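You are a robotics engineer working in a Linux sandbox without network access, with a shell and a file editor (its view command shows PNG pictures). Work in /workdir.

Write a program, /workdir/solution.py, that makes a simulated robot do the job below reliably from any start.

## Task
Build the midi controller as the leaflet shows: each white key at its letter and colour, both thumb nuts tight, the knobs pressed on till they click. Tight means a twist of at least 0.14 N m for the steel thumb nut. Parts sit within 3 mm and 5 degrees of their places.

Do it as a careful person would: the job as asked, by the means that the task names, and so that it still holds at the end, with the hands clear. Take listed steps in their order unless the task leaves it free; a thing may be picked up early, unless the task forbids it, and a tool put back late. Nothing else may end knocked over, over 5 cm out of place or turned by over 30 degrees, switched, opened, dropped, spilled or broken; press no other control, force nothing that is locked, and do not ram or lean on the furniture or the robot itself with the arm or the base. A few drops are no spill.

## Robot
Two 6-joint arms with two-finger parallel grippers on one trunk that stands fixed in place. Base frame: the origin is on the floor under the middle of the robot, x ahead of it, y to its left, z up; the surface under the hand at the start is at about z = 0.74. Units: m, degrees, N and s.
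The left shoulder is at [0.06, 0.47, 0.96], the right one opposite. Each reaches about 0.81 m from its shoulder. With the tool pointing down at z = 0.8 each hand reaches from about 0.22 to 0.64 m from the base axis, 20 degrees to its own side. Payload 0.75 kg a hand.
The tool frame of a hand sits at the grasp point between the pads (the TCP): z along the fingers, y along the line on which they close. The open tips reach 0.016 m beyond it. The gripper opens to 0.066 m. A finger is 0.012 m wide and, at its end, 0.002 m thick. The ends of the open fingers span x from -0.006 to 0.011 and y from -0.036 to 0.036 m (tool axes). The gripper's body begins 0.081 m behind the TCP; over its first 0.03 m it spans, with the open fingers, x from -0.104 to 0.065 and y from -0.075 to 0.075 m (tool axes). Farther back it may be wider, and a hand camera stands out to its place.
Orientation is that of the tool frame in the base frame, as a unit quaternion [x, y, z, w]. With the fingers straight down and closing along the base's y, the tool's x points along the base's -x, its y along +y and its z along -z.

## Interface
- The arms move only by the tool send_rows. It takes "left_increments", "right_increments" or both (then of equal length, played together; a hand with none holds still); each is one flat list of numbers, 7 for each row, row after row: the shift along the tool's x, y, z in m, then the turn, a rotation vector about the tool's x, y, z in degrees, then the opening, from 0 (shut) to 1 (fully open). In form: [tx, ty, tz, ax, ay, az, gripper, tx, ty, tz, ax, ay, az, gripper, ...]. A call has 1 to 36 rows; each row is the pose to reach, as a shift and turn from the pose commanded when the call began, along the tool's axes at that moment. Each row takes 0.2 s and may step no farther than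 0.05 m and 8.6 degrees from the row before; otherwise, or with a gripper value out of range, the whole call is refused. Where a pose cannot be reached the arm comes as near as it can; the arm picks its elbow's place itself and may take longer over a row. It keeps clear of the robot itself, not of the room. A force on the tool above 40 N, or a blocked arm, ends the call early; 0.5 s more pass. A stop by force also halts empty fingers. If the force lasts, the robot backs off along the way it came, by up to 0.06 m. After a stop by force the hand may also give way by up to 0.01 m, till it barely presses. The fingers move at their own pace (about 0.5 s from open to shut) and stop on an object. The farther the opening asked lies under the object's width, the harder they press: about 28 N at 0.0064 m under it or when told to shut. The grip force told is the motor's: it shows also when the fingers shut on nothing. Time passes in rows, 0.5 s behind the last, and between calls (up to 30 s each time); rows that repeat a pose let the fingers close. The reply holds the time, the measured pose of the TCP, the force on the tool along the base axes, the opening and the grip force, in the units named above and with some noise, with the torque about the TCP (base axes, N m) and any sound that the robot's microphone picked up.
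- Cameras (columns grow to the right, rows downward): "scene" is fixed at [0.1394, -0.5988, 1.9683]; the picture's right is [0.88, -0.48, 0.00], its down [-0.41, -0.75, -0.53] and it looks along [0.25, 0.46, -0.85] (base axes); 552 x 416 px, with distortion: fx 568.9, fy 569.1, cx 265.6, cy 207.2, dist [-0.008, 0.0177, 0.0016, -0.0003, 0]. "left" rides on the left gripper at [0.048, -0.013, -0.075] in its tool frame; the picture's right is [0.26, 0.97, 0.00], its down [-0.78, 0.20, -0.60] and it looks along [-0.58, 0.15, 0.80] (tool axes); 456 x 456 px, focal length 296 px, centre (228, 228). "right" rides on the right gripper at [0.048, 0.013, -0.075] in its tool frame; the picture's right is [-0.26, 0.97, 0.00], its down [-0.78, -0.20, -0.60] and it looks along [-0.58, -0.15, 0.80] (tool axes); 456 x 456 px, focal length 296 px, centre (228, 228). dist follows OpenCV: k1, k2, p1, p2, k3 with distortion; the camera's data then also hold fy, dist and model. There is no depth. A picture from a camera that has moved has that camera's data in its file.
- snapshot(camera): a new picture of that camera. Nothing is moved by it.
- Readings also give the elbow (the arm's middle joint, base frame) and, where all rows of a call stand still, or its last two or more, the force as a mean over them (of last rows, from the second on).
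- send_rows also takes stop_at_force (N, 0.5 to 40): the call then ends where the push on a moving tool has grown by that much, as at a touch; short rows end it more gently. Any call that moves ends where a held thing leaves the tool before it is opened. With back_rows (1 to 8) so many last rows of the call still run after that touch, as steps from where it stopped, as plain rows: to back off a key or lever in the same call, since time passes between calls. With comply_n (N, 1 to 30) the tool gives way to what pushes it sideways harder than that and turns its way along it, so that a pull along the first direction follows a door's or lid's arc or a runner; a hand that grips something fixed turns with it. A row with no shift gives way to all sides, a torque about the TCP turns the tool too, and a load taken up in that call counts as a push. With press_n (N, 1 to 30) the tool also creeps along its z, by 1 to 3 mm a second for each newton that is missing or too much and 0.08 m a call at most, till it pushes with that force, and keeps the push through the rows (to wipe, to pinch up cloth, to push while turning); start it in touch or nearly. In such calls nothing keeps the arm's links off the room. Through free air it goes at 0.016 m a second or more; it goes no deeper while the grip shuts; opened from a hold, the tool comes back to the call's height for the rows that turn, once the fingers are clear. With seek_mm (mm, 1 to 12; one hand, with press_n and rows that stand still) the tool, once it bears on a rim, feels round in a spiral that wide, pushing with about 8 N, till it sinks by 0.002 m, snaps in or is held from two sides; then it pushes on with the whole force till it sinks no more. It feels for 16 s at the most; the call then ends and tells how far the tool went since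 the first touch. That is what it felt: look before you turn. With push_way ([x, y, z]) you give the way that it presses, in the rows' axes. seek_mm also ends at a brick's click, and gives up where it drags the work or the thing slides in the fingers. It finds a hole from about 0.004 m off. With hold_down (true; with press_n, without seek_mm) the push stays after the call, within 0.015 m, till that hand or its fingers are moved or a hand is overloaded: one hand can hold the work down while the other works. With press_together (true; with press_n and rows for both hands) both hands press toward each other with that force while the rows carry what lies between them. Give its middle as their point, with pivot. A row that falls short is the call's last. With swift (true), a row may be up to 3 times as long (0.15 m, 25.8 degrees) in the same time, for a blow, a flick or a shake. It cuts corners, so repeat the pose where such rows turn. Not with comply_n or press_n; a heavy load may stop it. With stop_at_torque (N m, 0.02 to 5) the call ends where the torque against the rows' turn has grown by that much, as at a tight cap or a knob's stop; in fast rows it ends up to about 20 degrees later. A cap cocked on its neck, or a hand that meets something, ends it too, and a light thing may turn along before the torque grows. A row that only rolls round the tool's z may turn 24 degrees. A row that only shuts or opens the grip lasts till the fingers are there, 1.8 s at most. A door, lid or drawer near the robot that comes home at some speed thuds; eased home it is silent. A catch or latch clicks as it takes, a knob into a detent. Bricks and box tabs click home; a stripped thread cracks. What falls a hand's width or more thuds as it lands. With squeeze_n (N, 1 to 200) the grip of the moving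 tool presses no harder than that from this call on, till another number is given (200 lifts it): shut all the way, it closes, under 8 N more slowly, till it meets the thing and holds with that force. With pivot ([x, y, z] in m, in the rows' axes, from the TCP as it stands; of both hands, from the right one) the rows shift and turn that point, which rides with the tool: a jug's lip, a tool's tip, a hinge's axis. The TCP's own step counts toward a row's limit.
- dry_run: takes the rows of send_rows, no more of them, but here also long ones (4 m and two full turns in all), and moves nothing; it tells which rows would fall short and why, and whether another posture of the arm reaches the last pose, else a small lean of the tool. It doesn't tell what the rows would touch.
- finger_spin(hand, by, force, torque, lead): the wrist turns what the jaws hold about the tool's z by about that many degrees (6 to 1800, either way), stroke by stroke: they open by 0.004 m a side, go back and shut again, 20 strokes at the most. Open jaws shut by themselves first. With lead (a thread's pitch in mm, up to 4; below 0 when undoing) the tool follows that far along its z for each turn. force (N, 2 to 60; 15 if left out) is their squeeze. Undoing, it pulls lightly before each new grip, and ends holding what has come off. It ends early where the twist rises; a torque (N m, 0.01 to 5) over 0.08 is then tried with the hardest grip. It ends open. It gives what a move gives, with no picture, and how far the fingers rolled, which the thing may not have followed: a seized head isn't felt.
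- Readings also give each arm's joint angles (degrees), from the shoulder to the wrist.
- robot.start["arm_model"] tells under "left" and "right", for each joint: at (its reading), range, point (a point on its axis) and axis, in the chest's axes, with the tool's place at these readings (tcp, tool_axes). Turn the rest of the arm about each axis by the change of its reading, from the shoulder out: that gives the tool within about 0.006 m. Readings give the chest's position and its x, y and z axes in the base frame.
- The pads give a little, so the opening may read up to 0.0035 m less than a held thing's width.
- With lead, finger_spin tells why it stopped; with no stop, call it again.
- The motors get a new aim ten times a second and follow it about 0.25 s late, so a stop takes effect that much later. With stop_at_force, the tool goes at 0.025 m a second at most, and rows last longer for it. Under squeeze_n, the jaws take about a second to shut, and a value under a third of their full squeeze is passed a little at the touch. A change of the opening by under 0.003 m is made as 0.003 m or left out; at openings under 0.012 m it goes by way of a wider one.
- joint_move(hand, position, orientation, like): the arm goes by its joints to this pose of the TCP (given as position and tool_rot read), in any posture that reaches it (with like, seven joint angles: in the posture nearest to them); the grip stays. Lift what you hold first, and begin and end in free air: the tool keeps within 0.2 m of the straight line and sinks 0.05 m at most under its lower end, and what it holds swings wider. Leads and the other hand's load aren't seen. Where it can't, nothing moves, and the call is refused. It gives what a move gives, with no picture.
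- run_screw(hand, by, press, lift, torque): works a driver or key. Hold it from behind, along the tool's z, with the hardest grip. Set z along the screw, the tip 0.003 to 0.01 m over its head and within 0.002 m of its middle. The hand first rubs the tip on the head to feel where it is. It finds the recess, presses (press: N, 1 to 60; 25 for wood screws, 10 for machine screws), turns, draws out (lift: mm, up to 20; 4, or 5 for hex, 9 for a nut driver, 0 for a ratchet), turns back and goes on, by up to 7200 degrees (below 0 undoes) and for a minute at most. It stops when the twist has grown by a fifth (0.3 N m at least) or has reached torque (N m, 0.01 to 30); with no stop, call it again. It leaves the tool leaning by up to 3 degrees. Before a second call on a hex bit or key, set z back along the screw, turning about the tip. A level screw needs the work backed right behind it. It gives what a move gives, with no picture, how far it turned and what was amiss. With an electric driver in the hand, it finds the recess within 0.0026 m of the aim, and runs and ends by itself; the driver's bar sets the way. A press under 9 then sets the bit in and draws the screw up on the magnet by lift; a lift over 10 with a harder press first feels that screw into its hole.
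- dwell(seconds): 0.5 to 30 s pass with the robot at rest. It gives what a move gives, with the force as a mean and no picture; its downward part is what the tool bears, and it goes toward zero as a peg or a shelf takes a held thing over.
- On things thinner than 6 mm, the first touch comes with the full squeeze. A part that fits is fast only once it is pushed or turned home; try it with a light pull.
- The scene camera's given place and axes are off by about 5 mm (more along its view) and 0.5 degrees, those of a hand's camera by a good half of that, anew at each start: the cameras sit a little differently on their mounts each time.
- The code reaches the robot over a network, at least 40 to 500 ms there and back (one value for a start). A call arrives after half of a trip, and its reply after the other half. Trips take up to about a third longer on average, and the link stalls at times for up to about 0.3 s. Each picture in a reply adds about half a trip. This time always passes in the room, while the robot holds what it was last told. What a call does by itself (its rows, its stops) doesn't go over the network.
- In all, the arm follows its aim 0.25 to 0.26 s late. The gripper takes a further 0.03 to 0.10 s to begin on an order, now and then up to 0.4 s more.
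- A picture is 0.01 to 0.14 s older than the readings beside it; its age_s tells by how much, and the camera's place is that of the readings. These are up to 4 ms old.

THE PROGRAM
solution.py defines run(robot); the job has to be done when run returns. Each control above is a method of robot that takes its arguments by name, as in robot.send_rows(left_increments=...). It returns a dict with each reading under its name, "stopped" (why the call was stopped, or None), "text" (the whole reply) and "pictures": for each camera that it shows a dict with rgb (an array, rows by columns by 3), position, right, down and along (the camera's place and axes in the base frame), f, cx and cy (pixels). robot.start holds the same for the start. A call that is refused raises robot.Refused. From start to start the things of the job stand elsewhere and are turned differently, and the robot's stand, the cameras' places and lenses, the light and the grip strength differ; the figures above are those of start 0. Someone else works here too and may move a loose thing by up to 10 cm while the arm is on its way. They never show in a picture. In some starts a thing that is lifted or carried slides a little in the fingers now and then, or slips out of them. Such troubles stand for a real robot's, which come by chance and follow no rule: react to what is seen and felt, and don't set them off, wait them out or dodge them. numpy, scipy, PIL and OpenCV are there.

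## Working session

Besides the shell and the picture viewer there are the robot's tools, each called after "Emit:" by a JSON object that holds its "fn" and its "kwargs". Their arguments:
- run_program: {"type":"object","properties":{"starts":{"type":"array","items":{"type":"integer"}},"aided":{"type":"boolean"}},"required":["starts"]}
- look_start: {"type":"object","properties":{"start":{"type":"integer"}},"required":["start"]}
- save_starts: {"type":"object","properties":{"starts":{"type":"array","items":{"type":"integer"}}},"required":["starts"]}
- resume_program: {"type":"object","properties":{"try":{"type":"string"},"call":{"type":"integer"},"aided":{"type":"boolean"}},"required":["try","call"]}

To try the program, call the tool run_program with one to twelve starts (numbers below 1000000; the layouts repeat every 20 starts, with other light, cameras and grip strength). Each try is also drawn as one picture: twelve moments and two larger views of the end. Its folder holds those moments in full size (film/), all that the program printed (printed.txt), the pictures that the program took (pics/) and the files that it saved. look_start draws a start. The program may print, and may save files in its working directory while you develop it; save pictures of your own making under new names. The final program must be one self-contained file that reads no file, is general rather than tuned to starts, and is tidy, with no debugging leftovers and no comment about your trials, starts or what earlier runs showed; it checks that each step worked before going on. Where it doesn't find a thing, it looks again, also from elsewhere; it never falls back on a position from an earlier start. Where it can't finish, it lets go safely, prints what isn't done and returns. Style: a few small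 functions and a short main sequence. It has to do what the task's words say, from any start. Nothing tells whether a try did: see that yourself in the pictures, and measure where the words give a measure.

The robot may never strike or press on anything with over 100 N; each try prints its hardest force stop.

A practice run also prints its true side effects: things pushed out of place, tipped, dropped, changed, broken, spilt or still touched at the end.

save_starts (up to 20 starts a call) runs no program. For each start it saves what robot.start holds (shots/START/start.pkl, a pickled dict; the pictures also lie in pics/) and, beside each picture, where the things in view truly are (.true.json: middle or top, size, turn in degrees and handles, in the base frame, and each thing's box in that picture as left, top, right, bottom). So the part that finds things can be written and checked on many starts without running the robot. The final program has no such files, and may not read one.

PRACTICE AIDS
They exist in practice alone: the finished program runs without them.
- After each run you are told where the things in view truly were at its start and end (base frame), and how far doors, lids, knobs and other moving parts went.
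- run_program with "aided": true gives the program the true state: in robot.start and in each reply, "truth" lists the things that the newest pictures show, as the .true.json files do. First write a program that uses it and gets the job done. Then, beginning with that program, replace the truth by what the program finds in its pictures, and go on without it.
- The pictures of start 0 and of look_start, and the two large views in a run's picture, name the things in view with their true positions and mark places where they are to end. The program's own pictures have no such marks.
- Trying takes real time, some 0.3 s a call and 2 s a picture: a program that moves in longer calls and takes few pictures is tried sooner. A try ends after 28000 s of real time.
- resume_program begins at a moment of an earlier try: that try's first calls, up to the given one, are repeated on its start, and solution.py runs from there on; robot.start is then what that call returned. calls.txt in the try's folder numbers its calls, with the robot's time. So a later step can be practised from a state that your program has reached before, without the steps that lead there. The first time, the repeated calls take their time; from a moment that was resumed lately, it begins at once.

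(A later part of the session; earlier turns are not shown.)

```bash
cd /workdir; cat src/e_arm.py src/j_fasten.py
```

```text
# ---------------------------------------------------------------- the arms

# How far the joints' zero points, the camera's mount and the arm's base may be from their nominal values.
ERROR_SPREAD = np.array([0.01, 1, 1, 4, 2, 3, 2, 2, 5, 0.3, 0.3, 0.3, 30, 30, 2, 0.5, 0.5, 6])
JOINT_LOW, JOINT_HIGH = np.array([-120, -60, -30, -85, 8, -170]), np.array([120, 100, 150, 85, 118, 170])
FULL_OPENING, FULL_STRETCH = 66.0, 601.0
STIFFNESS = np.array([1.4, 1.4, 1.4, 2.5, 2.5, 2.5])  # N m for each degree that a joint is off its aim


class Stuck(Exception):
    """The job cannot go on."""


class Mishap(Exception):
    """A step did not go as planned."""


def vector(values):
    return [float(v) for v in np.ravel(values)]


def reading_pose(reply, side):
    return pose(Rotation.from_quat(reply[side + '_tool_rot']).as_matrix(), np.array(reply[side + '_position']) * 1000)


def camera_pose(picture):
    axes = np.array([picture['right'], picture['down'], picture['along']]).T
    return pose(Rotation.from_matrix(axes).as_matrix(), np.array(picture['position']) * 1000)


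def friction(q):
    """Where the joints come to rest against their aims: a droop under gravity, give or take the friction."""
    out = (UPPER * np.sin(np.radians(q[1] + CRANK)) + FORE * np.sin(np.radians(q[1] + q[2]))) / 580
    return np.array([0, 1.35 * out, 0.4, 0, 0, 0]), np.array([0.3, 0.3 + 0.5 * out, 0.35, 0.1, 0.1, 0.25])


class Arm:
    """One arm. Poses are true ones: the readings are corrected by what calibration has found."""

    def __init__(self, robot, side):
        self.robot, self.side = robot, side
        self.nominal_mount = shift(48.2, 12.75 * SIGN[side], -74.6) @ turn('z', 14.85 * SIGN[side] - 90) @ turn('x', 36.68) @ turn('z', 180)
        self.base, self.mount, self.zero = self.corrections(np.zeros(18))
        self.calibrated, self.mat_colour, self.camera_biases = False, np.array([85.0, 90.0, 73.0]), []
        self.grip, self.parked, self.clicked = FULL_OPENING, False, False
        self.held = self.gripped = self.in_hand = self.width = None
        self.note(robot.start, lost=True)

    def corrections(self, error):
        at = pose(at=shoulder(self.side))
        return at @ step(error[12:]) @ inv(at), self.nominal_mount @ step(error[6:12]), error[:6]

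    def note(self, reply, lost=False):
        self.reply, read = reply, reading_pose(reply, self.side)
        self.q = inverse(self.side, read)
        self.opening = reply[self.side + '_gripper_width'] * 1000
        self.force = np.array(reply[self.side + '_contact_force'])
        self.clicked |= any(sound in reply['text'] for sound in ('snap', 'click'))
        trace(self, 'reply', self.q)  # DEV
        if lost or reply.get('stopped'):
            self.commanded, self.planned, self.synced = read, self.q, False
        if reply.get('stopped') and not lost:
            raise Mishap(reply['stopped'])

    def tool(self, q=None):
        return self.base @ forward(self.side, (self.q if q is None else q) + self.zero)

    def joints(self, T):
        return inverse(self.side, inv(self.base) @ T) - self.zero

    def reaches(self, T, spare=0):
        q = self.joints(T)
        return stretch(self.side, inv(self.base) @ T) < FULL_STRETCH - spare and (q > JOINT_LOW).all() and (q < JOINT_HIGH).all() and self.free(T)

    def free(self, T):
        """Whether the hand at T keeps off the robot's trunk."""
        T = inv(self.base) @ T
        return T[0, 3] > 400 or not TRUNK.contains(apply(T, hand_shape(30).skin), 12).any()

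    def send(self, aims):
        """Plays joint aims as rows."""
        for k in range(0, len(aims), 16):
            poses = [forward(self.side, q) for q in aims[k:k + 16]]
            rows = [np.r_[gap(self.commanded, T) / (1000, 1000, 1000, 1, 1, 1), min(1, self.grip / FULL_OPENING)] for T in poses]
            try:
                reply = self.robot.send_rows(**{self.side + '_increments': vector(rows)})
            except self.robot.Refused as refusal:
                self.note(self.reply, lost=True)
                raise Mishap(str(refusal)) from refusal
            self.commanded = poses[-1]
            self.note(reply)

    def aim(self, q):
        """The aim that brings the joints to q from where they were last headed, against droop and friction."""
        droop, drag = friction(q)
        moved = q - self.planned
        self.planned = q
        aim = q - droop + drag * np.sign(moved) * (abs(moved) > 0.02)
        aim[2] = max(aim[2], CRANK + 9)
        return aim

    def follow(self, path, rest=0):
        """Goes through the joint positions of path, in rows short enough for the robot, and stands for rest rows."""
        aims, last = [], inverse(self.side, self.commanded)
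        for q in path:
            aim = self.aim(q)
            d = gap(forward(self.side, last), forward(self.side, last + (aim - last) / 10)) * 10
            n = int(max(norm(d[:3]) / 42, norm(d[3:]) / 7.8)) + 1
            aims += [last + (aim - last) * (i + 1) / n for i in range(n)]
            last = aim
        self.send(aims + [last] * rest)

        self.grip = opening
        self.follow([], rest=3)

    def glide(self, T):
        """One joint move to T, which is steadier than rows and makes the commanded pose known again.
        Close to the other arm it may be refused, and rows have to do."""
        headed, aim = self.planned, forward(self.side, self.aim(self.joints(T)))
        try:
            reply = self.robot.joint_move(hand=self.side, position=vector(aim[:3, 3] / 1000), like=self.reply[self.side + '_joint angles'],
                                          orientation=vector(Rotation.from_matrix(aim[:3, :3]).as_quat()))
        except self.robot.Refused:
            log('  refused')  # DEV
            self.planned = headed
            self.follow([self.joints(T)], rest=2)
        else:
            self.commanded, self.synced = aim, True
            self.note(reply)

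    def settle(self, goal, points, tolerance):
        """Comes down on goal from a short run-up till these points of the tool are over their places. Returns the aim for that."""
        aim = goal
        for attempt in range(12):
            self.glide(self.tool(self.joints(shift(z=12) @ aim) + (0.6, 0, 0, 0, 0, 0)))
            self.glide(aim)
            self.note(self.robot.dwell(seconds=0.5))  # the joints creep on for a moment
            miss = apply(self.tool(), points) - apply(goal, points)
            if norm(miss * (1, 1, 0.3)).max() < tolerance * (1 + attempt / 10):
                break
            aim = aim @ step(gap(self.tool(), goal) * (0.5 if attempt else 0.9))
        log('settle', attempt, miss.ravel())  # DEV
        return shift(z=-miss[:, 2].mean()) @ aim

    def line(self, goal, stride=15, start=None):
        start = self.tool(self.planned) if start is None else start
        d = gap(start, goal)
        n = int(max(norm(d[:3]) / stride, norm(d[3:]) / 6)) + 1
        return [self.joints(start @ step(d * (i + 1) / n)) for i in range(n)]

    def raised(self, T, floor):
        """T, lifted till the hand and what it holds are above floor, and drawn in if that is out of reach."""
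        points = HAND_POINTS if self.held is None else np.r_[HAND_POINTS, apply(self.in_hand, self.held.corners)]
        T = shift(z=max(0, floor - apply(T, points)[:, 2].min())) @ T
        inward = unit((shoulder(self.side) - T[:3, 3] + HAND * T[:3, 2]) * (1, 1, 0))
        return pose(at=inward * 1.1 * max(0, stretch(self.side, inv(self.base) @ T) - FULL_STRETCH)) @ T

    def travel(self, goal, floor=MAT_Z + 85):
        """Goes up, over at a height that clears the kit, and down to goal."""
        self.parked = False
        if not self.synced:
            self.follow(self.line(self.raised(self.tool(), floor), 30))
            self.glide(self.tool(self.planned))
        start, end = self.raised(self.tool(self.planned), floor), self.raised(goal, floor)
        a, b = self.joints(start), self.joints(end)
        n = int(abs((b - a) / (3.5, 4, 5, 7, 7, 7.3)).max()) + 1
        over = [self.joints(self.raised(self.tool(a + (b - a) * (i + 1) / n), floor)) for i in range(n)]
        self.follow(self.line(start, 30) + over + self.line(goal, 25, end), rest=2)

    def rise(self, height):
        self.follow(self.line(shift(z=height) @ self.tool(), 8, self.tool()))

    def push(self, T, force=(0, 0, 0)):
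        """Aims so far beyond T that the soft joints press there with this force."""
        q = self.joints(T)
        levers = np.array([(self.tool(q + dq) - T)[:3, 3] for dq in np.eye(6)]) * 0.18 / np.pi
        self.follow(np.linspace(self.planned, q + levers @ force / STIFFNESS, 4)[1:], rest=2)

    def take(self, part, in_hand):
        self.held, self.width, self.gripped, self.in_hand, self.clicked = part, self.opening, in_hand, in_hand, False

    def empty(self):
        """Whether the fingers have lost what they held."""
        return abs(self.opening - self.width) > 3.6

    def park(self):
        if not self.parked:
            self.travel(shift(230, -430 * SIGN[self.side], 930) @ DOWN, MAT_Z + 120)
        self.parked = True

    def look(self):
        picture = self.robot.snapshot(camera=self.side)['pictures'][self.side]
        if not self.calibrated:
            self.camera_biases.append((camera_pose(picture) - reading_pose(self.reply, self.side) @ self.nominal_mount)[:3, 3])
        q = inverse(self.side, pose(at=-np.median(self.camera_biases, 0)) @ camera_pose(picture) @ inv(self.nominal_mount))
        view = View(picture['rgb'], self.tool(q) @ self.mount, finger_mask(self.mount, self.opening, 6 if self.calibrated else 14))
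        view.q, view.tool, view.arm = q, self.tool(q), self
        trace(self, 'look', q)  # DEV
        return view


@functools.cache
def hand_shape(opening):
    s = Shape()
    for side in (-1, 1):
        def slab(x0, x1, thickness, z):
            return lifted(rect(x0, x1, side * opening / 2, side * (opening / 2 + thickness)), z)
        s.hull(np.r_[slab(-2.8, 7.5, 2, 16.5), slab(-24, 20.6, 28, -45)])
        s.hull(np.r_[slab(-24, 28, 28, -45), slab(-32, 32, 42, -81)])
    s.block(rect(-104, 65, -75, 75), -130, -81)
    s.block(rect(30, 68, -35, 35), -90, -73)
    return s


def trunk_shape():
    s = Shape()
    s.block(rect(0, 172, -700, 700), 700, 832)
    for side in SIGN:
        s.block(circle(*shoulder(side)[:2], 112, 8), 830, 870)
    return s


TRUNK = trunk_shape()
HAND_POINTS = np.array([(x, y, -81) for x in (-104, 65) for y in (-75, 75)] + [(x, y, 16) for x in (-3, 8) for y in (-35, 35)])


def viewpoints(arm, target, distance, floor, rolls=range(0, 360, 30)):
    """Poses that show target where the fingers leave the picture free, each with its look's slant from the vertical."""
    ray = arm.mount[:3, :3] @ unit((0, -0.3, 1))
    upright = pose(Rotation.align_vectors([(0, 0, 1)], [ray])[0].as_matrix()) @ pose(at=-arm.mount[:3, 3] - distance * ray)
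    found = []
    for slant, azimuth in [(0, 0)] + list(itertools.product((10, 20, 30, 40, 50), range(0, 360, 20))):
        lean = pose(at=target) @ turn('z', azimuth) @ turn('y', slant) @ turn('z', -azimuth)
        for roll in rolls:
            T = lean @ turn('z', roll) @ DOWN @ upright
            if apply(T, HAND_POINTS)[:, 2].min() > floor and arm.reaches(T, 11):
                found.append((slant, T))
    return found


# ---------------------------------------------------------------- nuts and knobs

# The wrist's friction reads as 0.09 N m, so this reading means a twist well over the 0.14 N m that are asked for.
TIGHT = 0.26


def best_stroke(bench, nut):
    """The arm and the longest run of tool poses, in the nut's seat, that turn it clockwise."""
    seat, runs = bench.case @ nut.seat, []
    for arm, pitch, flip in itertools.product(bench.arms, range(0, 46, 5), (0, 1)):
        grip, run = Grip((pitch / 14, 0, 6), 20, pitch, flip).T, []
        for yaw in np.arange(360, -360, -7.5):
            tool = turn('z', yaw) @ grip
            q = arm.joints(seat @ tool)
            fine = arm.reaches(seat @ tool, 11) and abs(q[3]) < 60 and q[4] > 20 and abs(q[5]) < 160
            if run and abs(q[5] - arm.joints(seat @ run[-1])[5]) > 90:
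                run = []
            run = run + [tool] if fine and bench.clear(hand_shape(31), seat @ tool, nut) else []
            runs.append((min(len(run), 25) - pitch / 7, arm, run[-25:]))
    _, arm, run = max(runs, key=lambda run: run[0])
    if len(run) < 5:
        raise Stuck(f'the {nut.name} is out of reach')
    return arm, run


def turn_once(arm, stroke):
    """Grips the nut, turns it through the stroke or till it resists, and goes back. Returns the last twist in N m and two views."""
    arm.glide(stroke[0])
    arm.set_grip(0)
    log('  turn', round(arm.opening, 1), end=' ')  # DEV
    for k in range(1, len(stroke), 3):
        arm.follow([arm.joints(tool) for tool in stroke[k:k + 3]])
        twist = arm.reply[arm.side + '_moment'][2]
        log(twist, end=' ')  # DEV
        if twist > TIGHT:
            break
    log(round(arm.opening, 1), gap(stroke[min(k + 2, len(stroke) - 1)] @ PADS, arm.tool() @ PADS)[:3])  # DEV
    arm.set_grip(31)
    return twist, views_along(arm, stroke[k::-1])


def views_along(arm, tools):
    """Pictures from where the hand is and from the last of these poses."""
    first = arm.look()
    arm.follow([arm.joints(tool) for tool in tools], rest=2)
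    return [first, arm.look()]


def standing(bench, views, part):
    """Sees where a nut or knob stands. Returns its height over its seat."""
    see_case(bench, views, part)
    seat = bench.case @ part.seat
    starts = [seat @ shift(z=z) for z in (0, 3, 6)] + [part.T]
    found = max((fit(views, part.shape, T, seat, (1.5, 1.5, 8, 0.5, 0.5, 9), bench.others(part), (5, 3, 2)) for T in starts), key=lambda found: found.share)
    log('  stands', round(found.share, 2), gap(seat, found.T)[:3])  # DEV
    if found.share < 0.35:
        raise Mishap(f'the {part.name} is not to be seen in its place')
    part.T = pose(seat[:3, :3], found.T[:3, 3])
    return gap(seat, found.T)[2]


def tighten(bench, nut):
    """Turns the nut down till it has resisted three strokes."""
    arm, stroke = best_stroke(bench, nut)
    log('STROKE', arm.side, len(stroke), stroke[0][:3, 2], 't', arm.reply['clock'])  # DEV
    over = [shift(z=25) @ bench.case @ nut.seat @ tool for tool in stroke[:14]]
    arm.grip = 45
    bench.use(arm).travel(over[-1])
    twists, height = [0], standing(bench, views_along(arm, over[::-1]), nut)
    arm.grip = 31
    arm.follow(arm.line(shift(z=-height) @ nut.T @ stroke[0], 8))
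    while not nut.fast and len(twists) * len(stroke) < 600:
        twist, views = turn_once(arm, [shift(z=-height) @ nut.T @ tool for tool in stroke])
        twists.append(twist)
        height = standing(bench, views, nut)
        nut.fast = height < 2 and sum(twist > TIGHT for twist in twists[-5:]) >= 3
    shot(views[-1], [bench.others(nut)[0], (nut.shape, nut.T)], 'tight ' + nut.name)  # DEV
    arm.rise(40)
    print(f'{nut.name}: twist {max(twists):.2f} N m')


def press(bench, knob):
    """Grips the knob where it stands and presses harder and harder till it clicks."""
    seat = bench.case @ knob.seat
    options = holds(bench, knob, seat)
    arm, grip = min(options, key=lambda hold: options[hold] + 4 * hold[1].T[2, 2])
    tool = inv(seat) @ stance(bench, arm, knob, grip.T, grip.width, seat)[1] @ grip.T
    arm.grip = FULL_OPENING
    bench.use(arm).travel(vantage(seat @ tool))
    height = standing(bench, [arm.look()], knob)
    close_on(arm, shift(z=2 - height) @ knob.T @ tool, grip.width)
    goal, arm.clicked = arm.tool(), False
    for force in np.arange(1, 12, 1.5):
        arm.push(goal, (0, 0, -force))
        log('  press', force, (arm.tool() @ PADS - goal @ PADS)[:3, 3], arm.force, arm.q - arm.joints(goal))  # DEV
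        if arm.clicked or arm.tool()[2, 3] < goal[2, 3] - 4:
            break
    home = arm.clicked or arm.force[2] > 17  # the pads slide down a knob that is home already
    arm.push(arm.tool())
    let_go(arm)
    view = arm.look()
    knob.fast = standing(bench, [view], knob) < 4 and home
    shot(view, [bench.others(knob)[0], (knob.shape, knob.T)], 'pressed ' + knob.name)  # DEV
```

```bash
cd /workdir; cat src/g_bench.py; sed -n 1,400p src/f_find.py | sed -n 200,363p
```

```text
# ---------------------------------------------------------------- what is known of the table


class Bench:
    def __init__(self, robot):
        self.robot, self.arms, self.parts = robot, [Arm(robot, side) for side in SIGN], kit()
        self.case = self.home = self.ground = self.before = None
        self.bare, self.offsets = np.zeros(GRID.shape[:2], bool), itertools.cycle((0, 25, -25))

    def others(self, part=None):
        """The case with what is in it, then the parts that lie about, all but this part."""
        parts = [p for p in self.parts if p is not part and all(p is not arm.held for arm in self.arms)]
        return [(assembly(tuple(p for p in parts if p.seated)), self.case)] + [(p.shape, p.T) for p in parts if not p.seated and p.T is not None]

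    def clear(self, shape, T, part=None, margin=1.0):
        """Whether the shape at T keeps off the ground and off everything but part."""
        skin = apply(T, shape.skin)
        ground = np.min([self.ground[tuple(cells(skin[:, :2] + doubt).T)] for doubt in circle(0, 0, 10, 4)], axis=0)
        return ((skin[:, 2] > ground + margin).all()
                and not any(shape.touches(other, inv(T) @ at, margin) for other, at in self.others(part)))

    def partner(self, arm):
        return self.arms[1 - self.arms.index(arm)]

    def use(self, arm):
        self.partner(arm).park()
        return arm

    def nearest_arm(self, point):
        return self.use(min(self.arms, key=lambda arm: norm(apply(arm.base, shoulder(arm.side)) - point)))

    def map(self, views):
        """The plan of the table in these views; notes where it is bare."""
        plan = floor_plan(views, MAT_Z + 10)
        bare = np.where(self.ground == MAT_Z, plan['mat'], plan['table'] & (self.ground > 0))
        self.bare = np.where(plan['seen'], bare, self.bare)
        return plan

    def vacate(self, part):
        """Notes as bare the place that the part leaves, unless it lay on something."""
        corners = apply(part.T, part.corners)
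        if corners[:, 2].min() < MAT_Z + 4:
            self.bare |= heights([(part.shape, part.T)], 8) > 0


PADS = shift(2.4, 0, 12)
HELD_SPREAD = np.array([2, 0.4, 2, 0.7, 3, 0.5])


def see_case(bench, views, part=None):
    """Corrects the case's pose by views of it. Returns whether it was there."""
    (shape, T), *others = bench.others(part)
    view = views[-1]
    if part is not None and part.T is not None:
        others.append((part.shape, view.tool @ view.arm.in_hand if part is view.arm.held else part.T))
    level, best = shift(*T[:2, 3], MAT_Z) @ turn('z', heading(T)), Fit(None)
    for span in (0, 12):
        if best.share < 0.65:
            start = slide(view, shape, level, span, 4, others) if span else level
            best = max(best, fit(views, shape, start, level, (5, 5, 1.5, 0.4, 0.4, 2), others, (10, 5, 3, 2)), key=lambda f: f.share)
    log('  case', round(best.share, 2), int(best.count), None if best.T is None else (gap(T, best.T), round(best.T[2, 3] - MAT_Z, 1)))  # DEV
    if best.share > 0.42 and best.count > 25:
        bench.case = best.T
    return bench.case is best.T


def locate_case(bench, arm, part=None):
    """Looks for the case from above. Returns the view."""
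    for dy in (0, 100, -100):
        for view in look_down(arm, bench.case[:3, 3] + (0, dy, 0), 280):
            if see_case(bench, [view], part):
                return view
            bench.case = getattr(spot_case(view, bench.others(part)[0][0]), 'T', bench.case)
            if see_case(bench, [view], part):
                return view
    raise Mishap('the case is not to be seen')


def remember(bench, arm):
    """Keeps a picture of the case as it is now, against which a thing that falls on it will show."""
    bench.before = locate_case(bench, arm), bench.case


def see_pin(bench, view, part):
    """Shifts the case so that the stud or shaft for the held part is just where the view shows it."""
    tip, held = bench.case @ part.seat @ shift(z=part.entry), [(part.shape, view.tool @ view.arm.in_hand)]
    fits = [fit([view], PINS[part.kind], tip @ shift(x, y), tip, (2, 2, 0.05, 0.05, 0.05, 0.05), held, (4, 3, 2)) for x, y in circle(0, 0, 1, 4)]
    found = max(fits, key=lambda found: found.share)
    log('  pin', round(found.share, 2), int(found.count), gap(tip, found.T)[:2])  # DEV
    if found.share > 0.5:
        bench.case = pose(at=(found.T - tip)[:3, 3]) @ bench.case


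def see_held(view):
    """Corrects the pose of the held part, which the pads leave free to slide and to pivot between them."""
    arm, best = view.arm, Fit(None)
    if arm.empty():
        raise Mishap(f'the {arm.held.name} is no longer in the fingers')
    for slides in ((0,), (0, -5, 5)):
        for x, z, angle in itertools.product(slides, slides, (0,) if arm.held.round else (0, -8, 8)) if best.share < 0.62 else ():
            start = view.tool @ PADS @ shift(x, 0, z) @ turn('y', angle) @ inv(PADS) @ arm.gripped
            found = fit([view], arm.held.shape, start, start, HELD_SPREAD, (), (8, 5, 3, 2), inv(arm.gripped) @ PADS)
            found.score = found.share - 0.025 * np.hypot(x, z) - 0.01 * abs(angle)
            best = best_of([best, found])
    if best.share > 0.4:
        arm.in_hand = inv(view.tool) @ best.T
    moved = gap(PADS, arm.in_hand @ inv(arm.gripped) @ PADS)
    log('  held', round(best.share, 2), int(best.count), moved, 'w', round(arm.opening, 1))  # DEV
    if norm(moved / HELD_SPREAD) > 2:
        arm.gripped = arm.in_hand
    return view.tool @ arm.in_hand


def levelled(part, T):
    """T without the slight roll or lean that a fit leaves in a thing which lies flat."""
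    middle = pose(at=apply(T, part.middle))
    if part.round:
        lean = np.degrees(np.arccos(T[2, 2].clip(-1, 1)))
        flat = 90 * round(lean / 90)
        lean = flat if abs(lean - flat) < 17 else lean
        return middle @ turn('z', np.degrees(np.arctan2(T[1, 2], T[0, 2]))) @ turn('y', lean) @ pose(at=-part.middle)
    now = T[:3, min((1, 2), key=lambda k: abs(T[2, k]))]
    if abs(now[2]) > 0.1:
        return T
    return middle @ pose(Rotation.align_vectors([now * (1, 1, 0)], [now])[0].as_matrix()) @ inv(middle) @ T


def see_part(bench, view, part):
    """Fits the part near where it is thought to be."""
    others = bench.others(part)
    spread = ((6, 6, 2, 3, 2) if part.T[2, 2] > 0.7 else (5, 5, 5, 5, 5)) + (0.01 if part.round else 6,)
    fits = [fit([view], part.shape, T, part.T, spread, others, (8, 4, 3, 2)) for T in (part.T, slide(view, part.shape, part.T, 8, 0.1 if part.round else 6, others))]
    found = max(fits, key=lambda found: found.share)
    colours = colour_match(part, found.T, [view], others) * stands_out(part, found.T, [view], others)
    found.score = found.share * min(1, found.count / 15) * max(colours, 0.5 * (part.kind == 'nut'))  # steel mirrors what is round it
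    log('  part', part.name, round(found.score, 2), round(found.share, 2), int(found.count), gap(part.T, found.T))  # DEV
    return found


def seat_fit(bench, views, part):
    """Fits the part in its seat or just over it."""
    seat, others = bench.case @ part.seat, bench.others(part)
    spread = (0.7, 1.5 if part.kind == 'strip' else 0.7, 5, 1.5, 0.5 if part.round else 3, 0.5)
    starts = itertools.product({0, part.proud}, ((8, 5, 3, 2), (3, 2)))
    found = max((fit(views, part.shape, seat @ shift(z=z), seat, spread, others, reaches) for z, reaches in starts), key=lambda found: found.share)
    found.score = found.share * min(1, found.count / 12) * colour_match(part, found.T, views, others)
    log('  seat', part.name, round(found.score, 2), round(found.share, 2), int(found.count), (apply(inv(seat) @ found.T, part.holes) - part.holes).ravel())  # DEV
    return found


def sits(bench, views, part, found):
    """Whether this fit has the part in its seat."""
    seat = bench.case @ part.seat
    T = inv(seat) @ found.T
    miss = apply(T, part.holes) - part.holes
    sure = found.score > {'white': 0.6, 'black': 0.33}.get(part.kind, 0.4)
    hinged = part.kind != 'black' or any(pin_shows(seat, view) for view in views)
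    return sure and hinged and T[2, 2] > 0.98 and abs(miss[:, :2]).max() < 2.2 and miss[:, 2].max() < 3.7 + part.proud


def inspect(bench, arm, part):
    """Makes sure, from near and from above, that the part is in its seat, and keeps a picture of the case as it is now."""
    near = arm.look()
    see_case(bench, [near], part)
    against_case = inv(bench.case) @ near.camera
    far = locate_case(bench, arm, part)
    near.camera = bench.case @ against_case
    found = seat_fit(bench, [near, far], part)
    [shot(view, [bench.others(part)[0], (part.shape, found.T)], 'in ' + part.name) for view in (near, far)]  # DEV
    if not sits(bench, [near, far], part, found):
        raise Mishap(f'the {part.name} does not seem to sit right')
    part.T, part.seated, bench.before = found.T, True, (far, bench.case)


def look_closer(bench, part):
    """Looks from two sides at where the part seems to be, at the ends of a round one that lies. Returns whether it is there."""
    middle = apply(part.T, part.middle)
    arm = bench.nearest_arm(middle)
    aside = 0.75 * unit(part.T[:2, 2]) if part.round and abs(part.T[2, 2]) < 0.5 else np.array([0, 0.4])
    views = look_down(arm, middle, 185, -aside) + look_down(arm, middle, 185, aside)
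    near = len(views) and CASE.touches(part.shape, inv(bench.case) @ part.T, 30) and see_case(bench, views, part)
    others = bench.others(part)
    spots = [spot_under(part, part.T) @ shift(x) for x in ((0,) if part.round else (0, -15, 15))]
    found = best_of([refine(part, views, part.T, others), identify(part, views, spots, others, bench.ground)])
    if near:
        seated = seat_fit(bench, views, part)
        benefit = 0.25 if part.kind == 'black' else 0.1  # between its neighbours a black key shows few edges
        part.seated = sits(bench, views, part, seated) and seated.score + benefit > found.score or sits(bench, views, part, found)
        found = seated if part.seated else found
    log('closer', part.name, part.seated, round(found.score, 2), found.T[:3, 3], found.T[:3, 2])  # DEV
    [shot(view, [(part.shape, found.T)], 'closer ' + part.name) for view in views]  # DEV
    part.T = levelled(part, found.T) if part.seated or found.score > 0.4 else None
    if part.seated:
        remember(bench, arm)
    return part.T is not None


def find(bench, part):
    """Looks for a part that has got away: in its seat, on the case and on the table round where it was last."""
    part.seated, arm = False, bench.use(bench.before[0].arm)
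    arm.grip = FULL_OPENING
    arm.travel(bench.before[0].tool, MAT_Z + 140)
    view = arm.look()
    views = [view if see_case(bench, [view], part) else locate_case(bench, arm, part)]
    changed = changes(views[0], bench.case, *bench.before)
    spots = patches(part, changed, changed, 2)
    if part.T is not None:
        spots.append(spot_under(part, part.T))
        last = spots[-1][:3, 3] + (0, 0, MAT_Z)
        views += [view for dx in (20, -60) for view in look_down(bench.nearest_arm(last), last + (dx, 0, 0))]
    others = bench.others(part)
    fits = [search(part, views, bench.map(views), others, bench.ground), identify(part, views, spots, others, bench.ground), seat_fit(bench, views[:1], part)]
    log('find', part.name, [(round(f.score, 2), None if f.T is None else f.T[:3, 3].round()) for f in fits], len(spots))  # DEV
    save('find%d' % bench.robot.n, dict(views=[pack(v) for v in views], before=pack(bench.before[0]), case_before=bench.before[1], state=state_of(bench), part=bench.parts.index(part), truth=bench.robot.truth))  # DEV
    for found in sorted(fits, key=lambda found: -found.score):
        part.T = found.T
        if found.score > 0.25 and look_closer(bench, part):
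            return
    part.T = None


def spot_all(bench, views):
    """Finds the loose parts in these views: those that have stayed where they were, then the clear ones, then the rest.
    Returns those that need a closer look."""
    plan, doubtful = bench.map(views), []
    loose = sorted((part for part in bench.parts if not part.seated), key=lambda part: -np.ptp(part.corners, axis=0)[0])
    for part in loose:
        if part.T is not None and refine(part, views, part.T, bench.others(part)).score < 0.4:
            part.T = None
    for sure, part in itertools.product((0.55, 0.25), loose):
        if part.T is None:
            found = search(part, views, plan, bench.others(part), bench.ground)
            log('spot', part.name, round(found.score, 2), None if found.T is None else (found.T[:3, 3], found.T[:3, 2]))  # DEV
            if found.score > sure:
                part.T = levelled(part, found.T)
                if found.score < 0.55 or part.T[2, 2] < 0.9:
                    doubtful.append(part)
    return doubtful


def survey(bench):
    """Looks over the whole table, each time from other places, and more closely at what is in doubt."""
    views, offset = [], next(bench.offsets)
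    for arm in bench.arms:
        if not arm.calibrated:
            bench.case = bench.home = calibrate(bench.use(arm), bench.home)
        views += sweep(bench.use(arm), bench.home, offset)
    if bench.ground is None:
        bench.ground = ground_plan(views)
    save('survey%d' % offset, dict(case=bench.case, views=[pack(v) for v in views]))  # DEV
    for part in spot_all(bench, views):
        look_closer(bench, part)



def search(part, views, plan, others, ground):
    """The best fit of the part on the table. Behind the mat, among the things that are no part of the kit, it has to fit better."""
    vacant = heights(others, 3) == 0
    mask = plan[part.colour] & vacant & (cv2.dilate(ground, np.ones((5, 5))) > 0)
    clutter = ~plan['bare'] & vacant & ((ground > 0) | ~plan['dark'])
    back = apply(inv(others[0][1]), lifted(GRID.reshape(-1, 2), MAT_Z))[:, 0].reshape(ground.shape) > 185
    best = Fit(None)
    for zone, odds in ((~back, 1), (back, 0.7)):
        if best.score < 0.85 * odds:
            found = identify(part, views, patches(part, mask, clutter, 10 if part.kind == 'white' else 6, zone), others, ground)
            found.score *= odds
            best = best_of([best, found])
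    return best


def changes(view, case, before, case_before):
    """Where on and beside the case the view differs from an earlier one that was taken from the same place."""
    points = apply(inv(case), lifted(GRID.reshape(-1, 2), MAT_Z + 35))
    shown, tints = (abs(points[:, :2] + (5, 0)) < (115, 145)).all(1), []
    for v, T in ((view, case), (before, case_before)):
        shown &= v.shows(apply(T, points))
        tints.append(v.colours(pixel(apply(inv(v.camera) @ T, points)).reshape(GRID.shape), tint(v)))
    now, then, near = *tints, np.ones((3, 3), np.uint8)
    now = now - np.median((now - then).reshape(-1, 3)[shown], axis=0)
    beyond = np.maximum(np.maximum(now - cv2.dilate(then, near), cv2.erode(then, near) - now), 0)
    changed = shown.reshape(GRID.shape[:2]) & (norm(beyond) > 0.15)
    return cv2.morphologyEx(changed.astype(np.uint8), cv2.MORPH_CLOSE, np.ones((5, 5), np.uint8)) > 0


def cells(points):
    return np.clip(((points[..., :2] - GRID[0, 0]) / CELL).round().astype(int), 0, np.array(GRID.shape[:2]) - 1)


def on_table(ground, point, margin):
    return bool(ground[tuple(cells(point[:2] + circle(0, 0, margin)).T)].all())


def heights(things, margin=0):
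    """The tops of these (shape, pose) pairs on the plan's grid; zero where there is none."""
    top = np.zeros(GRID.shape[:2], np.float32)
    blocks = [apply(T, corners) for shape, T in things for corners in shape.corners]
    for corners in sorted(blocks, key=lambda corners: corners[:, 2].max()):
        hull = cv2.convexHull(cells(corners)[:, ::-1].astype(np.int32))
        cv2.fillConvexPoly(top, hull, float(corners[:, 2].max()))
        if margin:
            cv2.polylines(top, [hull], True, float(corners[:, 2].max()), int(2 * margin / CELL))
    return top


def ground_plan(views):
    """Heights of the table and the mat on the plan's grid; zero where there is no table."""
    def solid(name, z):
        return cv2.morphologyEx(floor_plan(views, z)[name].astype(np.uint8), cv2.MORPH_OPEN, np.ones((5, 5), np.uint8))
    labels, stats = cv2.connectedComponentsWithStats(cv2.dilate(solid('mat', MAT_Z), np.ones((3, 3), np.uint8)))[1:3]
    large = np.isin(labels, 1 + np.flatnonzero(stats[1:, cv2.CC_STAT_AREA] > 0.2 * stats[1:, cv2.CC_STAT_AREA].max()))
    box = cv2.boxPoints(cv2.minAreaRect(np.argwhere(large)[:, ::-1].astype(np.int32))).round().astype(np.int32)
    mat = cv2.fillConvexPoly(np.zeros(large.shape, np.uint8), box, 1)
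    table = cv2.morphologyEx(solid('table', TABLE_Z) | mat, cv2.MORPH_CLOSE, np.ones((21, 21), np.uint8), borderValue=0)
    return np.where(mat, MAT_Z, table * TABLE_Z).astype(np.float32)


def spot_case(view, shape=CASE):
    """Finds the case in one picture by a wooden cheek, wherever it stands and however the camera is off."""
    def attempt(T, depth):
        T = pose(at=depth * unit(T[:3, 3] - view.camera[:3, 3])) @ T
        return fit([view], shape, slide(view, shape, T, 26, 9), T, (30, 30, 25, 8, 8, 8), (), (14, 8, 5, 3, 2))
    cheek, fits = floor_plan([view], MAT_Z + 32)['cheek'], [Fit(None)]
    starts = [shift(z=MAT_Z) @ bar @ turn('z', yaw) @ shift(4.5, STUD_Y * side)
              for bar in bars(cheek, cheek, 165, 26, 3) for yaw in (0, 180) for side in (-1, 1)]
    for _ in range(3):
        for depth, T in itertools.product((0, 35, -30), starts):
            fits.append(attempt(T, depth))
            if fits[-1].share > 0.75 and fits[-1].count > 150:
                return fits[-1]
        fits = sorted((found for found in fits if found.count > 150), key=lambda found: -found.share)
        starts = [found.T @ shift(y=y) for found in fits[:3] for y in (0, -PITCH, PITCH)]
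    return fits[0] if fits and fits[0].share > 0.66 else None


# ---------------------------------------------------------------- calibration


def solve_errors(arm, sightings, case):
    def misses(error):
        base, mount, zero = arm.corrections(error)
        return np.r_[np.hstack([weight @ gap(seen, inv(base @ forward(arm.side, q + zero) @ mount) @ case)
                                for q, seen, weight in sightings]), error / ERROR_SPREAD]
    solved = least_squares(misses, np.zeros(18), loss='soft_l1', f_scale=2, x_scale=ERROR_SPREAD)
    arm.base, arm.mount, arm.zero = arm.corrections(solved.x)
    arm.error = solved.x  # DEV
    return np.sqrt(np.mean(solved.fun ** 2))


def sighting(view, found):
    spread = np.linalg.inv(found.info + 1e-3 * np.eye(6)) + np.diag([0.1, 0.1, 0.1, 0.03, 0.03, 0.03]) ** 2
    return view.q, inv(view.camera) @ found.T, np.linalg.cholesky(np.linalg.inv(spread)).T


def mat_colour(view, case):
    """The mat's colour: its brightness beside the case, and its hue as it follows from the case's grey hinge bed."""
    def median(points):
        return np.median(view.colours(pixel(apply(inv(view.camera) @ case, points))[None])[0][view.shows(apply(case, points))], axis=0)
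    ring = median(lifted([(x, y) for x in range(-115, 111, 10) for y in range(-135, 136, 10) if abs(x + 5) > 95 or abs(y) > 130], 0))
    bed = (median(lifted([(54, y) for y in range(-85, 86, 2)], 19.4)) + 4) / np.exp([HUES['grey'][0], 0, HUES['grey'][1]])
    return bed / bed.mean() * (ring.mean() + 4) - 4


def first_sight(arm):
    for x, y in ((510, 30), (510, -100), (510, 200), (380, 30), (510, 380), (380, 250)):
        poses = viewpoints(arm, (x, -y * SIGN[arm.side], MAT_Z), 340, MAT_Z + 150, rolls=(0,))
        if poses:
            arm.travel(min(poses, key=lambda p: p[0])[1], MAT_Z + 150)
            view = arm.look()
            found = spot_case(view)
            if found:
                return view, found
    raise Stuck('the case is not to be seen')


def calibrate(arm, case=None):
    """Looks at the case with the wrist in many postures and solves for the arm's errors. Returns the case's pose."""
    view, found = first_sight(arm)
    if case is None:
        case = shift(*found.T[:2, 3], MAT_Z) @ turn('z', heading(found.T))
    sightings, colours = [sighting(view, found)], []
    solve_errors(arm, sightings, case)
    for k, roll in enumerate((0, 35, 70, 105, 60, 10, -35, -70, -110, -150, -175, -190)):
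        poses = viewpoints(arm, case[:3, 3] + (0, 0, 20), (250, 215)[k % 2], MAT_Z + 100, rolls=(-roll * SIGN[arm.side],))
        if not poses:
            continue
        arm.travel(min(poses, key=lambda p: p[0] / 100 + p[1][:2, 2] @ (np.cos(2.4 * k), np.sin(2.4 * k)))[1], MAT_Z + 100)
        view = arm.look()
        found = fit([view], CASE, slide(view, CASE, case, 20 if len(sightings) < 5 else 8, 4), case, (20, 20, 20, 4, 4, 4), (), (12, 6, 3, 2))
        if found.share < 0.65:
            found = spot_case(view) or found
        log(k, arm.q.round(), round(found.share, 2), int(found.count), gap(case, found.T).round(1))  # DEV
        if found.share > 0.65 and found.count > 150:
            sightings.append(sighting(view, found))
            colours.append(mat_colour(view, found.T))
            misfit = solve_errors(arm, sightings[len(sightings) > 3:], case)
    log('calibrated', len(sightings), round(misfit, 2), arm.error.round(1))  # DEV
    arm.mat_colour, arm.calibrated = np.nanmedian(colours, 0), True
    return case


def look_down(arm, target, distance=280, aside=(0, 0)):
    """A picture of target, if the arm can take one: from as straight above as it gets, or leaning aside by these slopes."""
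    floor = MAT_Z + 0.7 * distance - 60
    poses = [T for _, T in viewpoints(arm, target, distance, floor, (0,))]
    if not poses:
        return []
    eye = target + distance * unit((*aside, 1))
    arm.grip = 0 if arm.held else FULL_OPENING
    arm.travel(min(poses, key=lambda T: 57 * norm((T @ arm.mount)[:3, 3] - eye) / distance + max(0, T[0, 3] - 520)), max(floor, MAT_Z + 85))
    return [arm.look()]


def sweep(arm, home, offset):
    """Pictures of the arm's half of the table."""
    spots = [(x, y) for x, way in ((30, 1), (-110, -1), (-240, 1)) for y in (20, 230, 440)[::way]]
    return [view for x, y in spots for view in look_down(arm, home[:3, 3] + (x + offset, -(y + 1.5 * offset) * SIGN[arm.side], 0))]
```

```bash
cd /workdir; ls; ls runs 2>/dev/null | tail -15; cat dev/lg.sh dev/ev.sh dev/sh2.py dev/ends.py
```

```text
__pycache__
dev
pics
runs
shots
solution.py
src
src_v1
src_v10
src_v11
src_v12
src_v2
src_v3
src_v4
src_v5
src_v6
src_v7
src_v8
src_v9
start0
v
035_start51
035_start60
035_start78
036_start100
036_start101
036_start103
036_start104
036_start106
036_start107
036_start108
036_start110
036_start111
036_start112
036_start113
036_start114
#!/bin/bash
# lg.sh run from to
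sed -n "/$2/,/$3/p" /workdir/runs/$1/log.txt | sed -E 's/array//g; s/np.float64//g; s/ +/ /g; s/\[ /[/g' | cut -c1-${5:-140} | head -${4:-60}
#!/bin/bash
# ev.sh run [from] [to] : main events
sed -n "/${2:-start}/,/${3:-NEVERMORE}/p" /workdir/runs/$1/log.txt | grep -E "^(MOVE|DROP|MISHAP|find|closer|STROKE|Traceback|  SAID)|Error|Stuck" | sed -E 's/array//g; s/np.float64//g; s/ +/ /g; s/\[ /[/g' | cut -c1-${5:-150} | head -${4:-70}
import sys,cv2,numpy as np,glob
# sh2.py run:i,j run:k ...
fs=[]
for a in sys.argv[1:]:
    r,l=a.split(':');fs+=[f'/workdir/runs/{r}/'+('s%03d.jpg'%int(i) if i.isdigit() else i) for i in l.split(',')]
n=len(fs);c=1 if n==1 else 2 if n<=4 else 3 if n<=9 else 4;sz=min(684,1500//c)
ims=[cv2.resize(cv2.imread(f),(sz,sz),interpolation=cv2.INTER_AREA) for f in fs]
while len(ims)%c: ims.append(np.zeros_like(ims[0]))
cv2.imwrite('/workdir/v/a.png',np.vstack([np.hstack(ims[i:i+c]) for i in range(0,len(ims),c)]))
import sys,glob,cv2,numpy as np
ims=[]
for d in sorted(glob.glob(f'/workdir/runs/{sys.argv[1]}_*')):
    im=cv2.imread(sorted(glob.glob(d+'/pics/*.png'),key=lambda f:int(f.split('/')[-1].split('_')[0]))[-1])
    im=cv2.resize((255*(im/255)**0.75).astype(np.uint8),(400,400),interpolation=cv2.INTER_AREA);cv2.putText(im,d.split('_')[-1],(5,390),0,0.7,(0,255,255),2);ims.append(im)
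while len(ims)%4: ims.append(ims[0]*0)
cv2.imwrite('/workdir/v/a.png',np.vstack([np.hstack(ims[i:i+4]) for i in range(0,len(ims),4)]))
```

```bash
cd /workdir; dev/ev.sh 036_start104 start NEVER 100 130; python3 dev/ends.py 036
```

```text
MOVE control rail right [0 0 2] -12 1 (([420., -500., 740.]), 90) t 218.8
MOVE contact strip right [20. 0. 2.3] -24 1 seat t 314.6
MOVE C key left [-35. 0. 9.5] 12 1 seat t 96.5
MOVE D key left [-12. 0. 9.5] 24 1 seat t 460.3
MOVE E key left [-48. 0. 9.5] 24 1 seat t 523.6
MOVE F key left [-48. 0. 9.5] 30 1 seat t 573.3
MOVE G key left [-48. 0. 9.5] 36 1 seat t 637.4
MOVE A key left [-48. 0. 9.5] 42 1 seat t 693.8
MOVE B key left [-35. 0. 9.5] 0 1 (([436., 140., 749.]), 60) t 755.5
MISHAP the fingers missed
find B key [((0.92), ([475., 146., 749.])), (0.0, None), ((0.05), ([545., -80., 766.]))] 1
closer B key False 0.93 [474.01 146.65 748.81] [0. 0.01 1. ]
MOVE B key left [-48. 0. 9.5] 0 1 (([444., 124., 749.]), 45) t 808.5
MOVE B key right [-48. 0. 9.5] 36 1 seat t 407.0
MOVE high C key left [15. 0. 9.5] -18 1 (([444., 124., 749.]), 45) t 933.3
MOVE high C key right [-48. 0. 9.5] 36 1 seat t 927.0
MOVE C# key right [-20. 0. 17.5] 24 1 (([404., 76., 749.]), 45) t 1047.7
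MOVE C# key left [-20. 0. 17.5] 24 1 seat t 987.1
MOVE D# key right [-20. 0. 17.5] 24 1 (([404., 76., 749.]), 45) t 1173.2
MOVE D# key left [-20. 0. 17.5] 30 1 seat t 1167.0
MISHAP the D# key does not seem to sit right
find D# key [((0.51), ([617., -202., 787.])), ((0.65), ([566., 23., 768.])), ((0.65), ([565., 23., 772.]))] 3
closer D# key True 0.44 [564.81 23.37 768.75] [-0.02 -0.01 1. ]
MOVE F# key right [-20. 0. 17.5] 42 1 seat t 1223.9
MOVE G# key right [-20. 0. 17.5] 30 1 seat t 1389.5
MOVE A# key right [-20. 0. 17.5] 24 1 seat t 1446.3
MOVE control rail right [75 0 2] -36 1 seat t 1525.8
MOVE left thumb nut right [1.43 0. 5. ] 20 1 (([436., -20., 749.]), 0) t 1623.4
MOVE left thumb nut left [1.79 0. 5. ] 25 1 seat t 1318.0
 SAID 1217 ['left hand out of reach, approached as far as the arm can: row 1 (row 1: joint 6 at its end (1 is at the shoulder); sh
 SAID 1219 ['left hand out of reach, approached as far as the arm can: row 1 (row 1: joint 6 at its end (1 is at the shoulder); sh
 SAID 1220 ['left hand out of reach, approached as far as the arm can: row 1 (row 1: joint 6 at its end (1 is at the shoulder); sh
 SAID 1221 ['left hand out of reach, approached as far as the arm can: row 1 (row 1: joint 6 at its end (1 is at the shoulder); sh
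 SAID 1227 ['left hand out of reach, approached as far as the arm can: row 1 (row 1: joint 6 at its end (1 is at the shoulder); sh
 SAID 1228 ['left hand out of reach, approached as far as the arm can: row 1 (row 1: joint 6 at its end (1 is at the shoulder); sh
 SAID 1229 ['left hand out of reach, approached as far as the arm can: row 1 (row 1: joint 6 at its end (1 is at the shoulder); sh
 SAID 1243 ['left hand out of reach, approached as far as the arm can: row 1 (row 1: joint 6 at its end (1 is at the shoulder); sh
 SAID 1263 ['left hand out of reach, approached as far as the arm can: row 1 (row 1: joint 6 at its end (1 is at the shoulder); sh
 SAID 1291 ['left hand out of reach, approached as far as the arm can: row 1 (row 1: joint 6 at its end (1 is at the shoulder); sh
 SAID 1292 ['left hand out of reach, approached as far as the arm can: row 1 (row 1: joint 6 at its end (1 is at the shoulder); sh
 SAID 1293 ['left hand out of reach, approached as far as the arm can: row 1 (row 1: joint 6 at its end (1 is at the shoulder); sh
 SAID 1344 ['stopped in row 4 (left hand): the held thing left the tool; the commanded pose is now the measured one']
MISHAP stopped in row 4 (left hand): the held thing left the tool; the commanded pose is now the measured one
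find left thumb nut [((0.41), ([766., -140., 753.])), ((0.49), ([568., 106., 808.])), ((0.79), ([579., 104., 802.]))] 3
closer left thumb nut True 0.67 [580.6 104.61 802.96] [-0.01 0. 1. ]
STROKE left 18 [-0.13 0.48 -0.87] t 1913.1
MOVE right thumb nut right [2.5 0. 5. ] 35 1 seat t 1879.5
STROKE right 11 [-0.51 0.39 -0.77] t 2269.1
MOVE orange knob right [1.43 0. 5. ] 20 1 (([452., -28., 749.]), 0) t 2679.0
MOVE orange knob left [1.79 0. 5. ] 25 1 seat t 2218.6
 SAID 2034 ['heard: snap']
MOVE green knob right [1.43 0. 5. ] 20 1 (([460., -52., 749.]), 0) t 2821.2
MOVE green knob left [2.5 0. 5. ] 35 1 seat t 2814.8
 SAID 2129 ['heard: snap']
```

View /workdir/v/a.png

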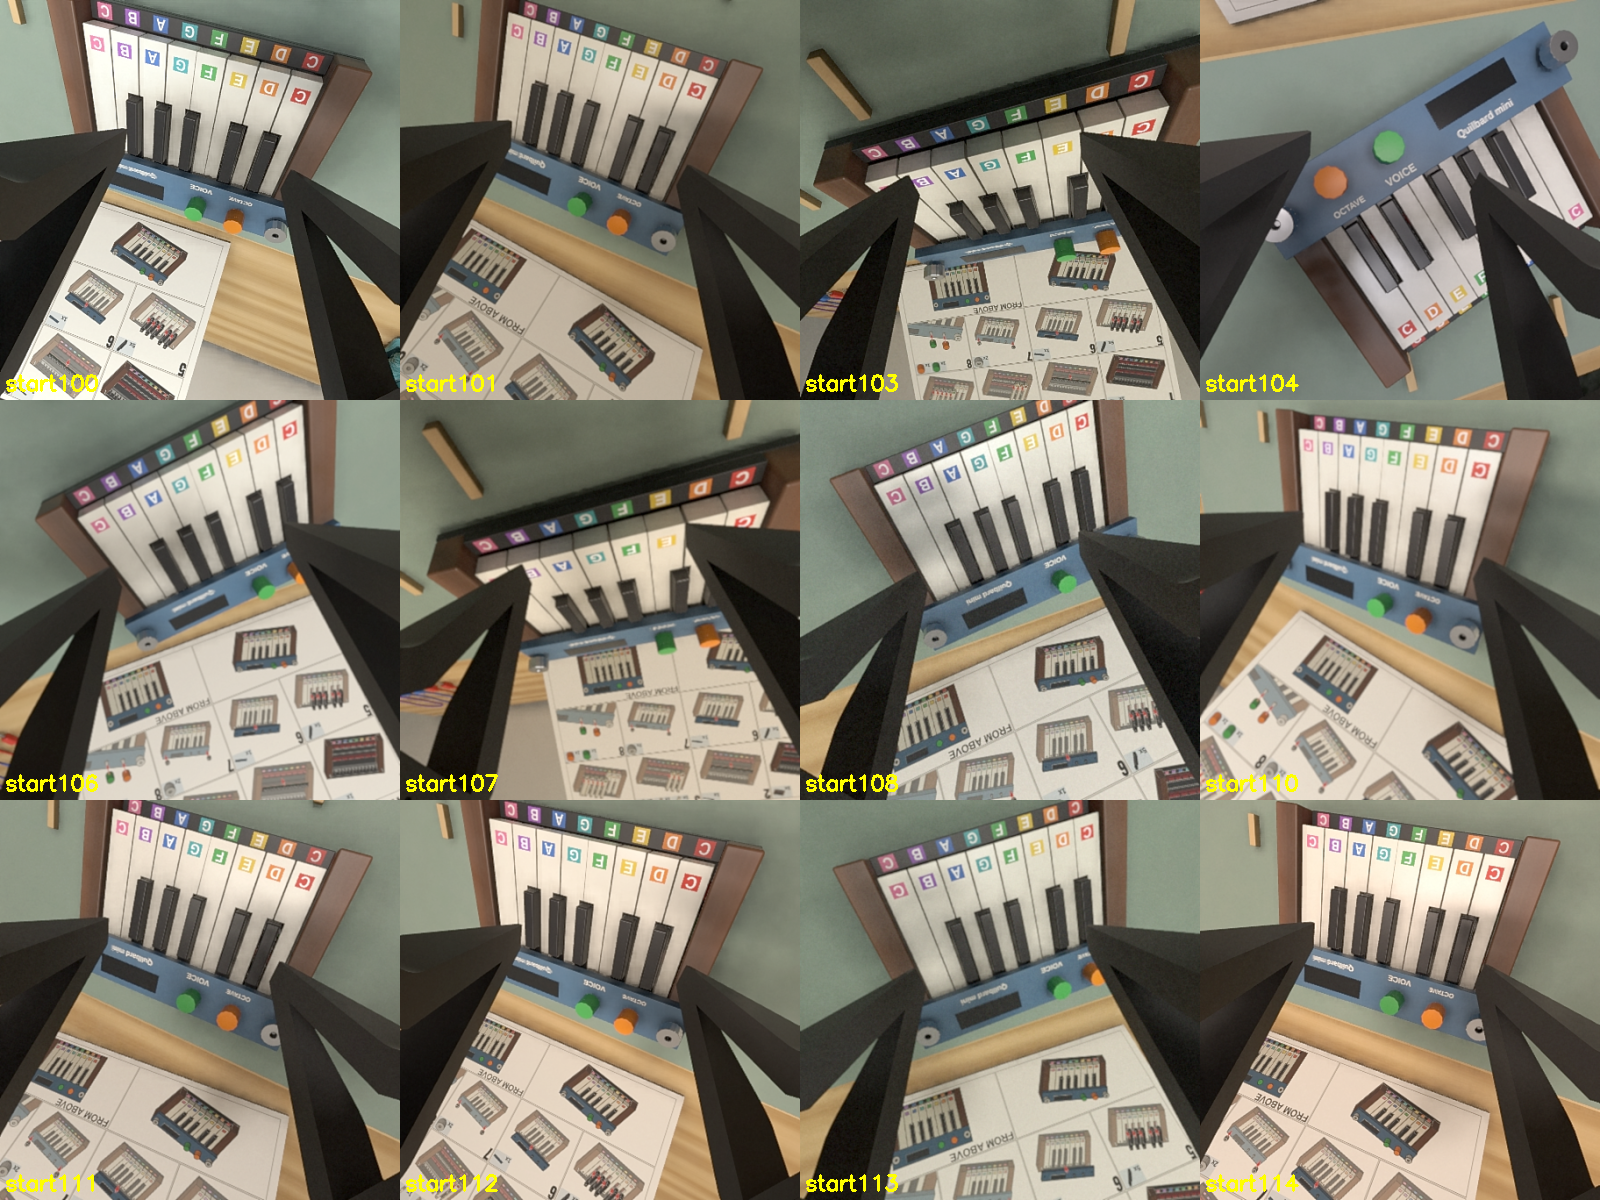

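```bash
cd /workdir; dev/lg.sh 036_start104 "MOVE left thumb nut left" "^STROKE" 200 150 | grep -v SAID | head -70
```

```text
MOVE left thumb nut left [1.79 0. 5. ] 25 1 seat t 1318.0
 part left thumb nut 0.99 0.99 39 [0.46 -0.74 -0.56 -0.07 0.05 -0. ]
 shot 108 fetch left thumb nut
settle 2 [0.41 -0.5 0.69 0.39 -0.5 0.74]
 grip 19.2 [-0.96 0.41 1.85 -0.03 0.24 -0.18]
 held 0.97 26 [0.04 -0.14 1.26 -0.04 -0.03 -0.01] w 19.2
 case 0.62 530 (([-0.63, -0.61, -0.03, -0.1 , 0.05, 0.11]), (-0.8))
 pin 0.99 15 [-0.32 0.86]
 miss [-15.96 13.89 35.27]
 shot 109 hover left thumb nut
settle 11 [-3.76 3.24 -4.28]
 sink [-3.64 3.12 1.95] [-3.8 4.1 4.1]
 feel [-3.53 3.02 1.95] [1.1 -0.3 4.2]
 feel [-3.34 3.06 1.65] [-18.9 12.7 8.8]
 feel [-2.17 3.21 1.54] [-19.3 12.3 9. ]
 feel [-2. 3.16 1.64] [-9.6 5.6 6.2]
 feel [-1.8 3.17 1.74] [0.5 -1.5 3.3]
 feel [-1.82 2.97 1.86] [5.8 -2.6 2.5]
 feel [-1.82 3.07 1.67] [-14.6 10.6 5.9]
 sink [-1.58 2.94 4.77] [-12.8 8.5 9.5]
 held 0.99 26 [0.19 -0.14 1.4 -0.04 -0.11 -0.01] w 18.6
 end [-1.44 2.81 4.71] drop 3.3716012811255496
 shot 110 end left thumb nut
 held 0.99 27 [0.2 -0.16 1.32 -0.05 -0.09 -0.01] w 18.6
 case 0.62 301 (([-4.12, 11.26, 1.1 , -0.17, 0.06, 7.49]), (0.3))
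 pin 0.0 0 [1. 0.]
 miss [0.47 1.17 -3.76]
 shot 111 hover left thumb nut
 refused
 refused
 refused
 refused
 refused
 refused
 refused
 refused
 refused
 refused
 refused
 refused
 refused
 refused
 refused
 refused
 refused
 refused
 refused
 refused
 refused
 refused
settle 11 [2.93 2.45 -3.63]
 refused
 sink [2.83 2.35 2.47] [-5.4 2.9 12. ]
 refused
 feel [2.29 2.86 2.7 ] [8.9 -6.1 5.4]
 refused
 feel [2.37 2.75 2.39] [-4.7 3.4 11.9]
 refused
 feel [2.89 2.36 2.19] [-7.1 3.8 14. ]
 refused
 feel [2.81 2.3 2.37] [-1.6 -0.7 9.9]
 refused
 feel [2.49 2.76 2.6 ] [6.2 -5.1 6.5]
 refused
 feel [2.28 2.52 2.7 ] [9.6 -6.2 5.7]
 refused
 feel [2.41 2.47 2.4 ] [-5.7 4.5 13.1]
 refused
 sink [2.7 2.39 5.49] [-2.8 1.9 16. ]
 held 0.81 20 [1.26 -0.12 1.57 -0.04 -0.37 -0.01] w 18.6
```

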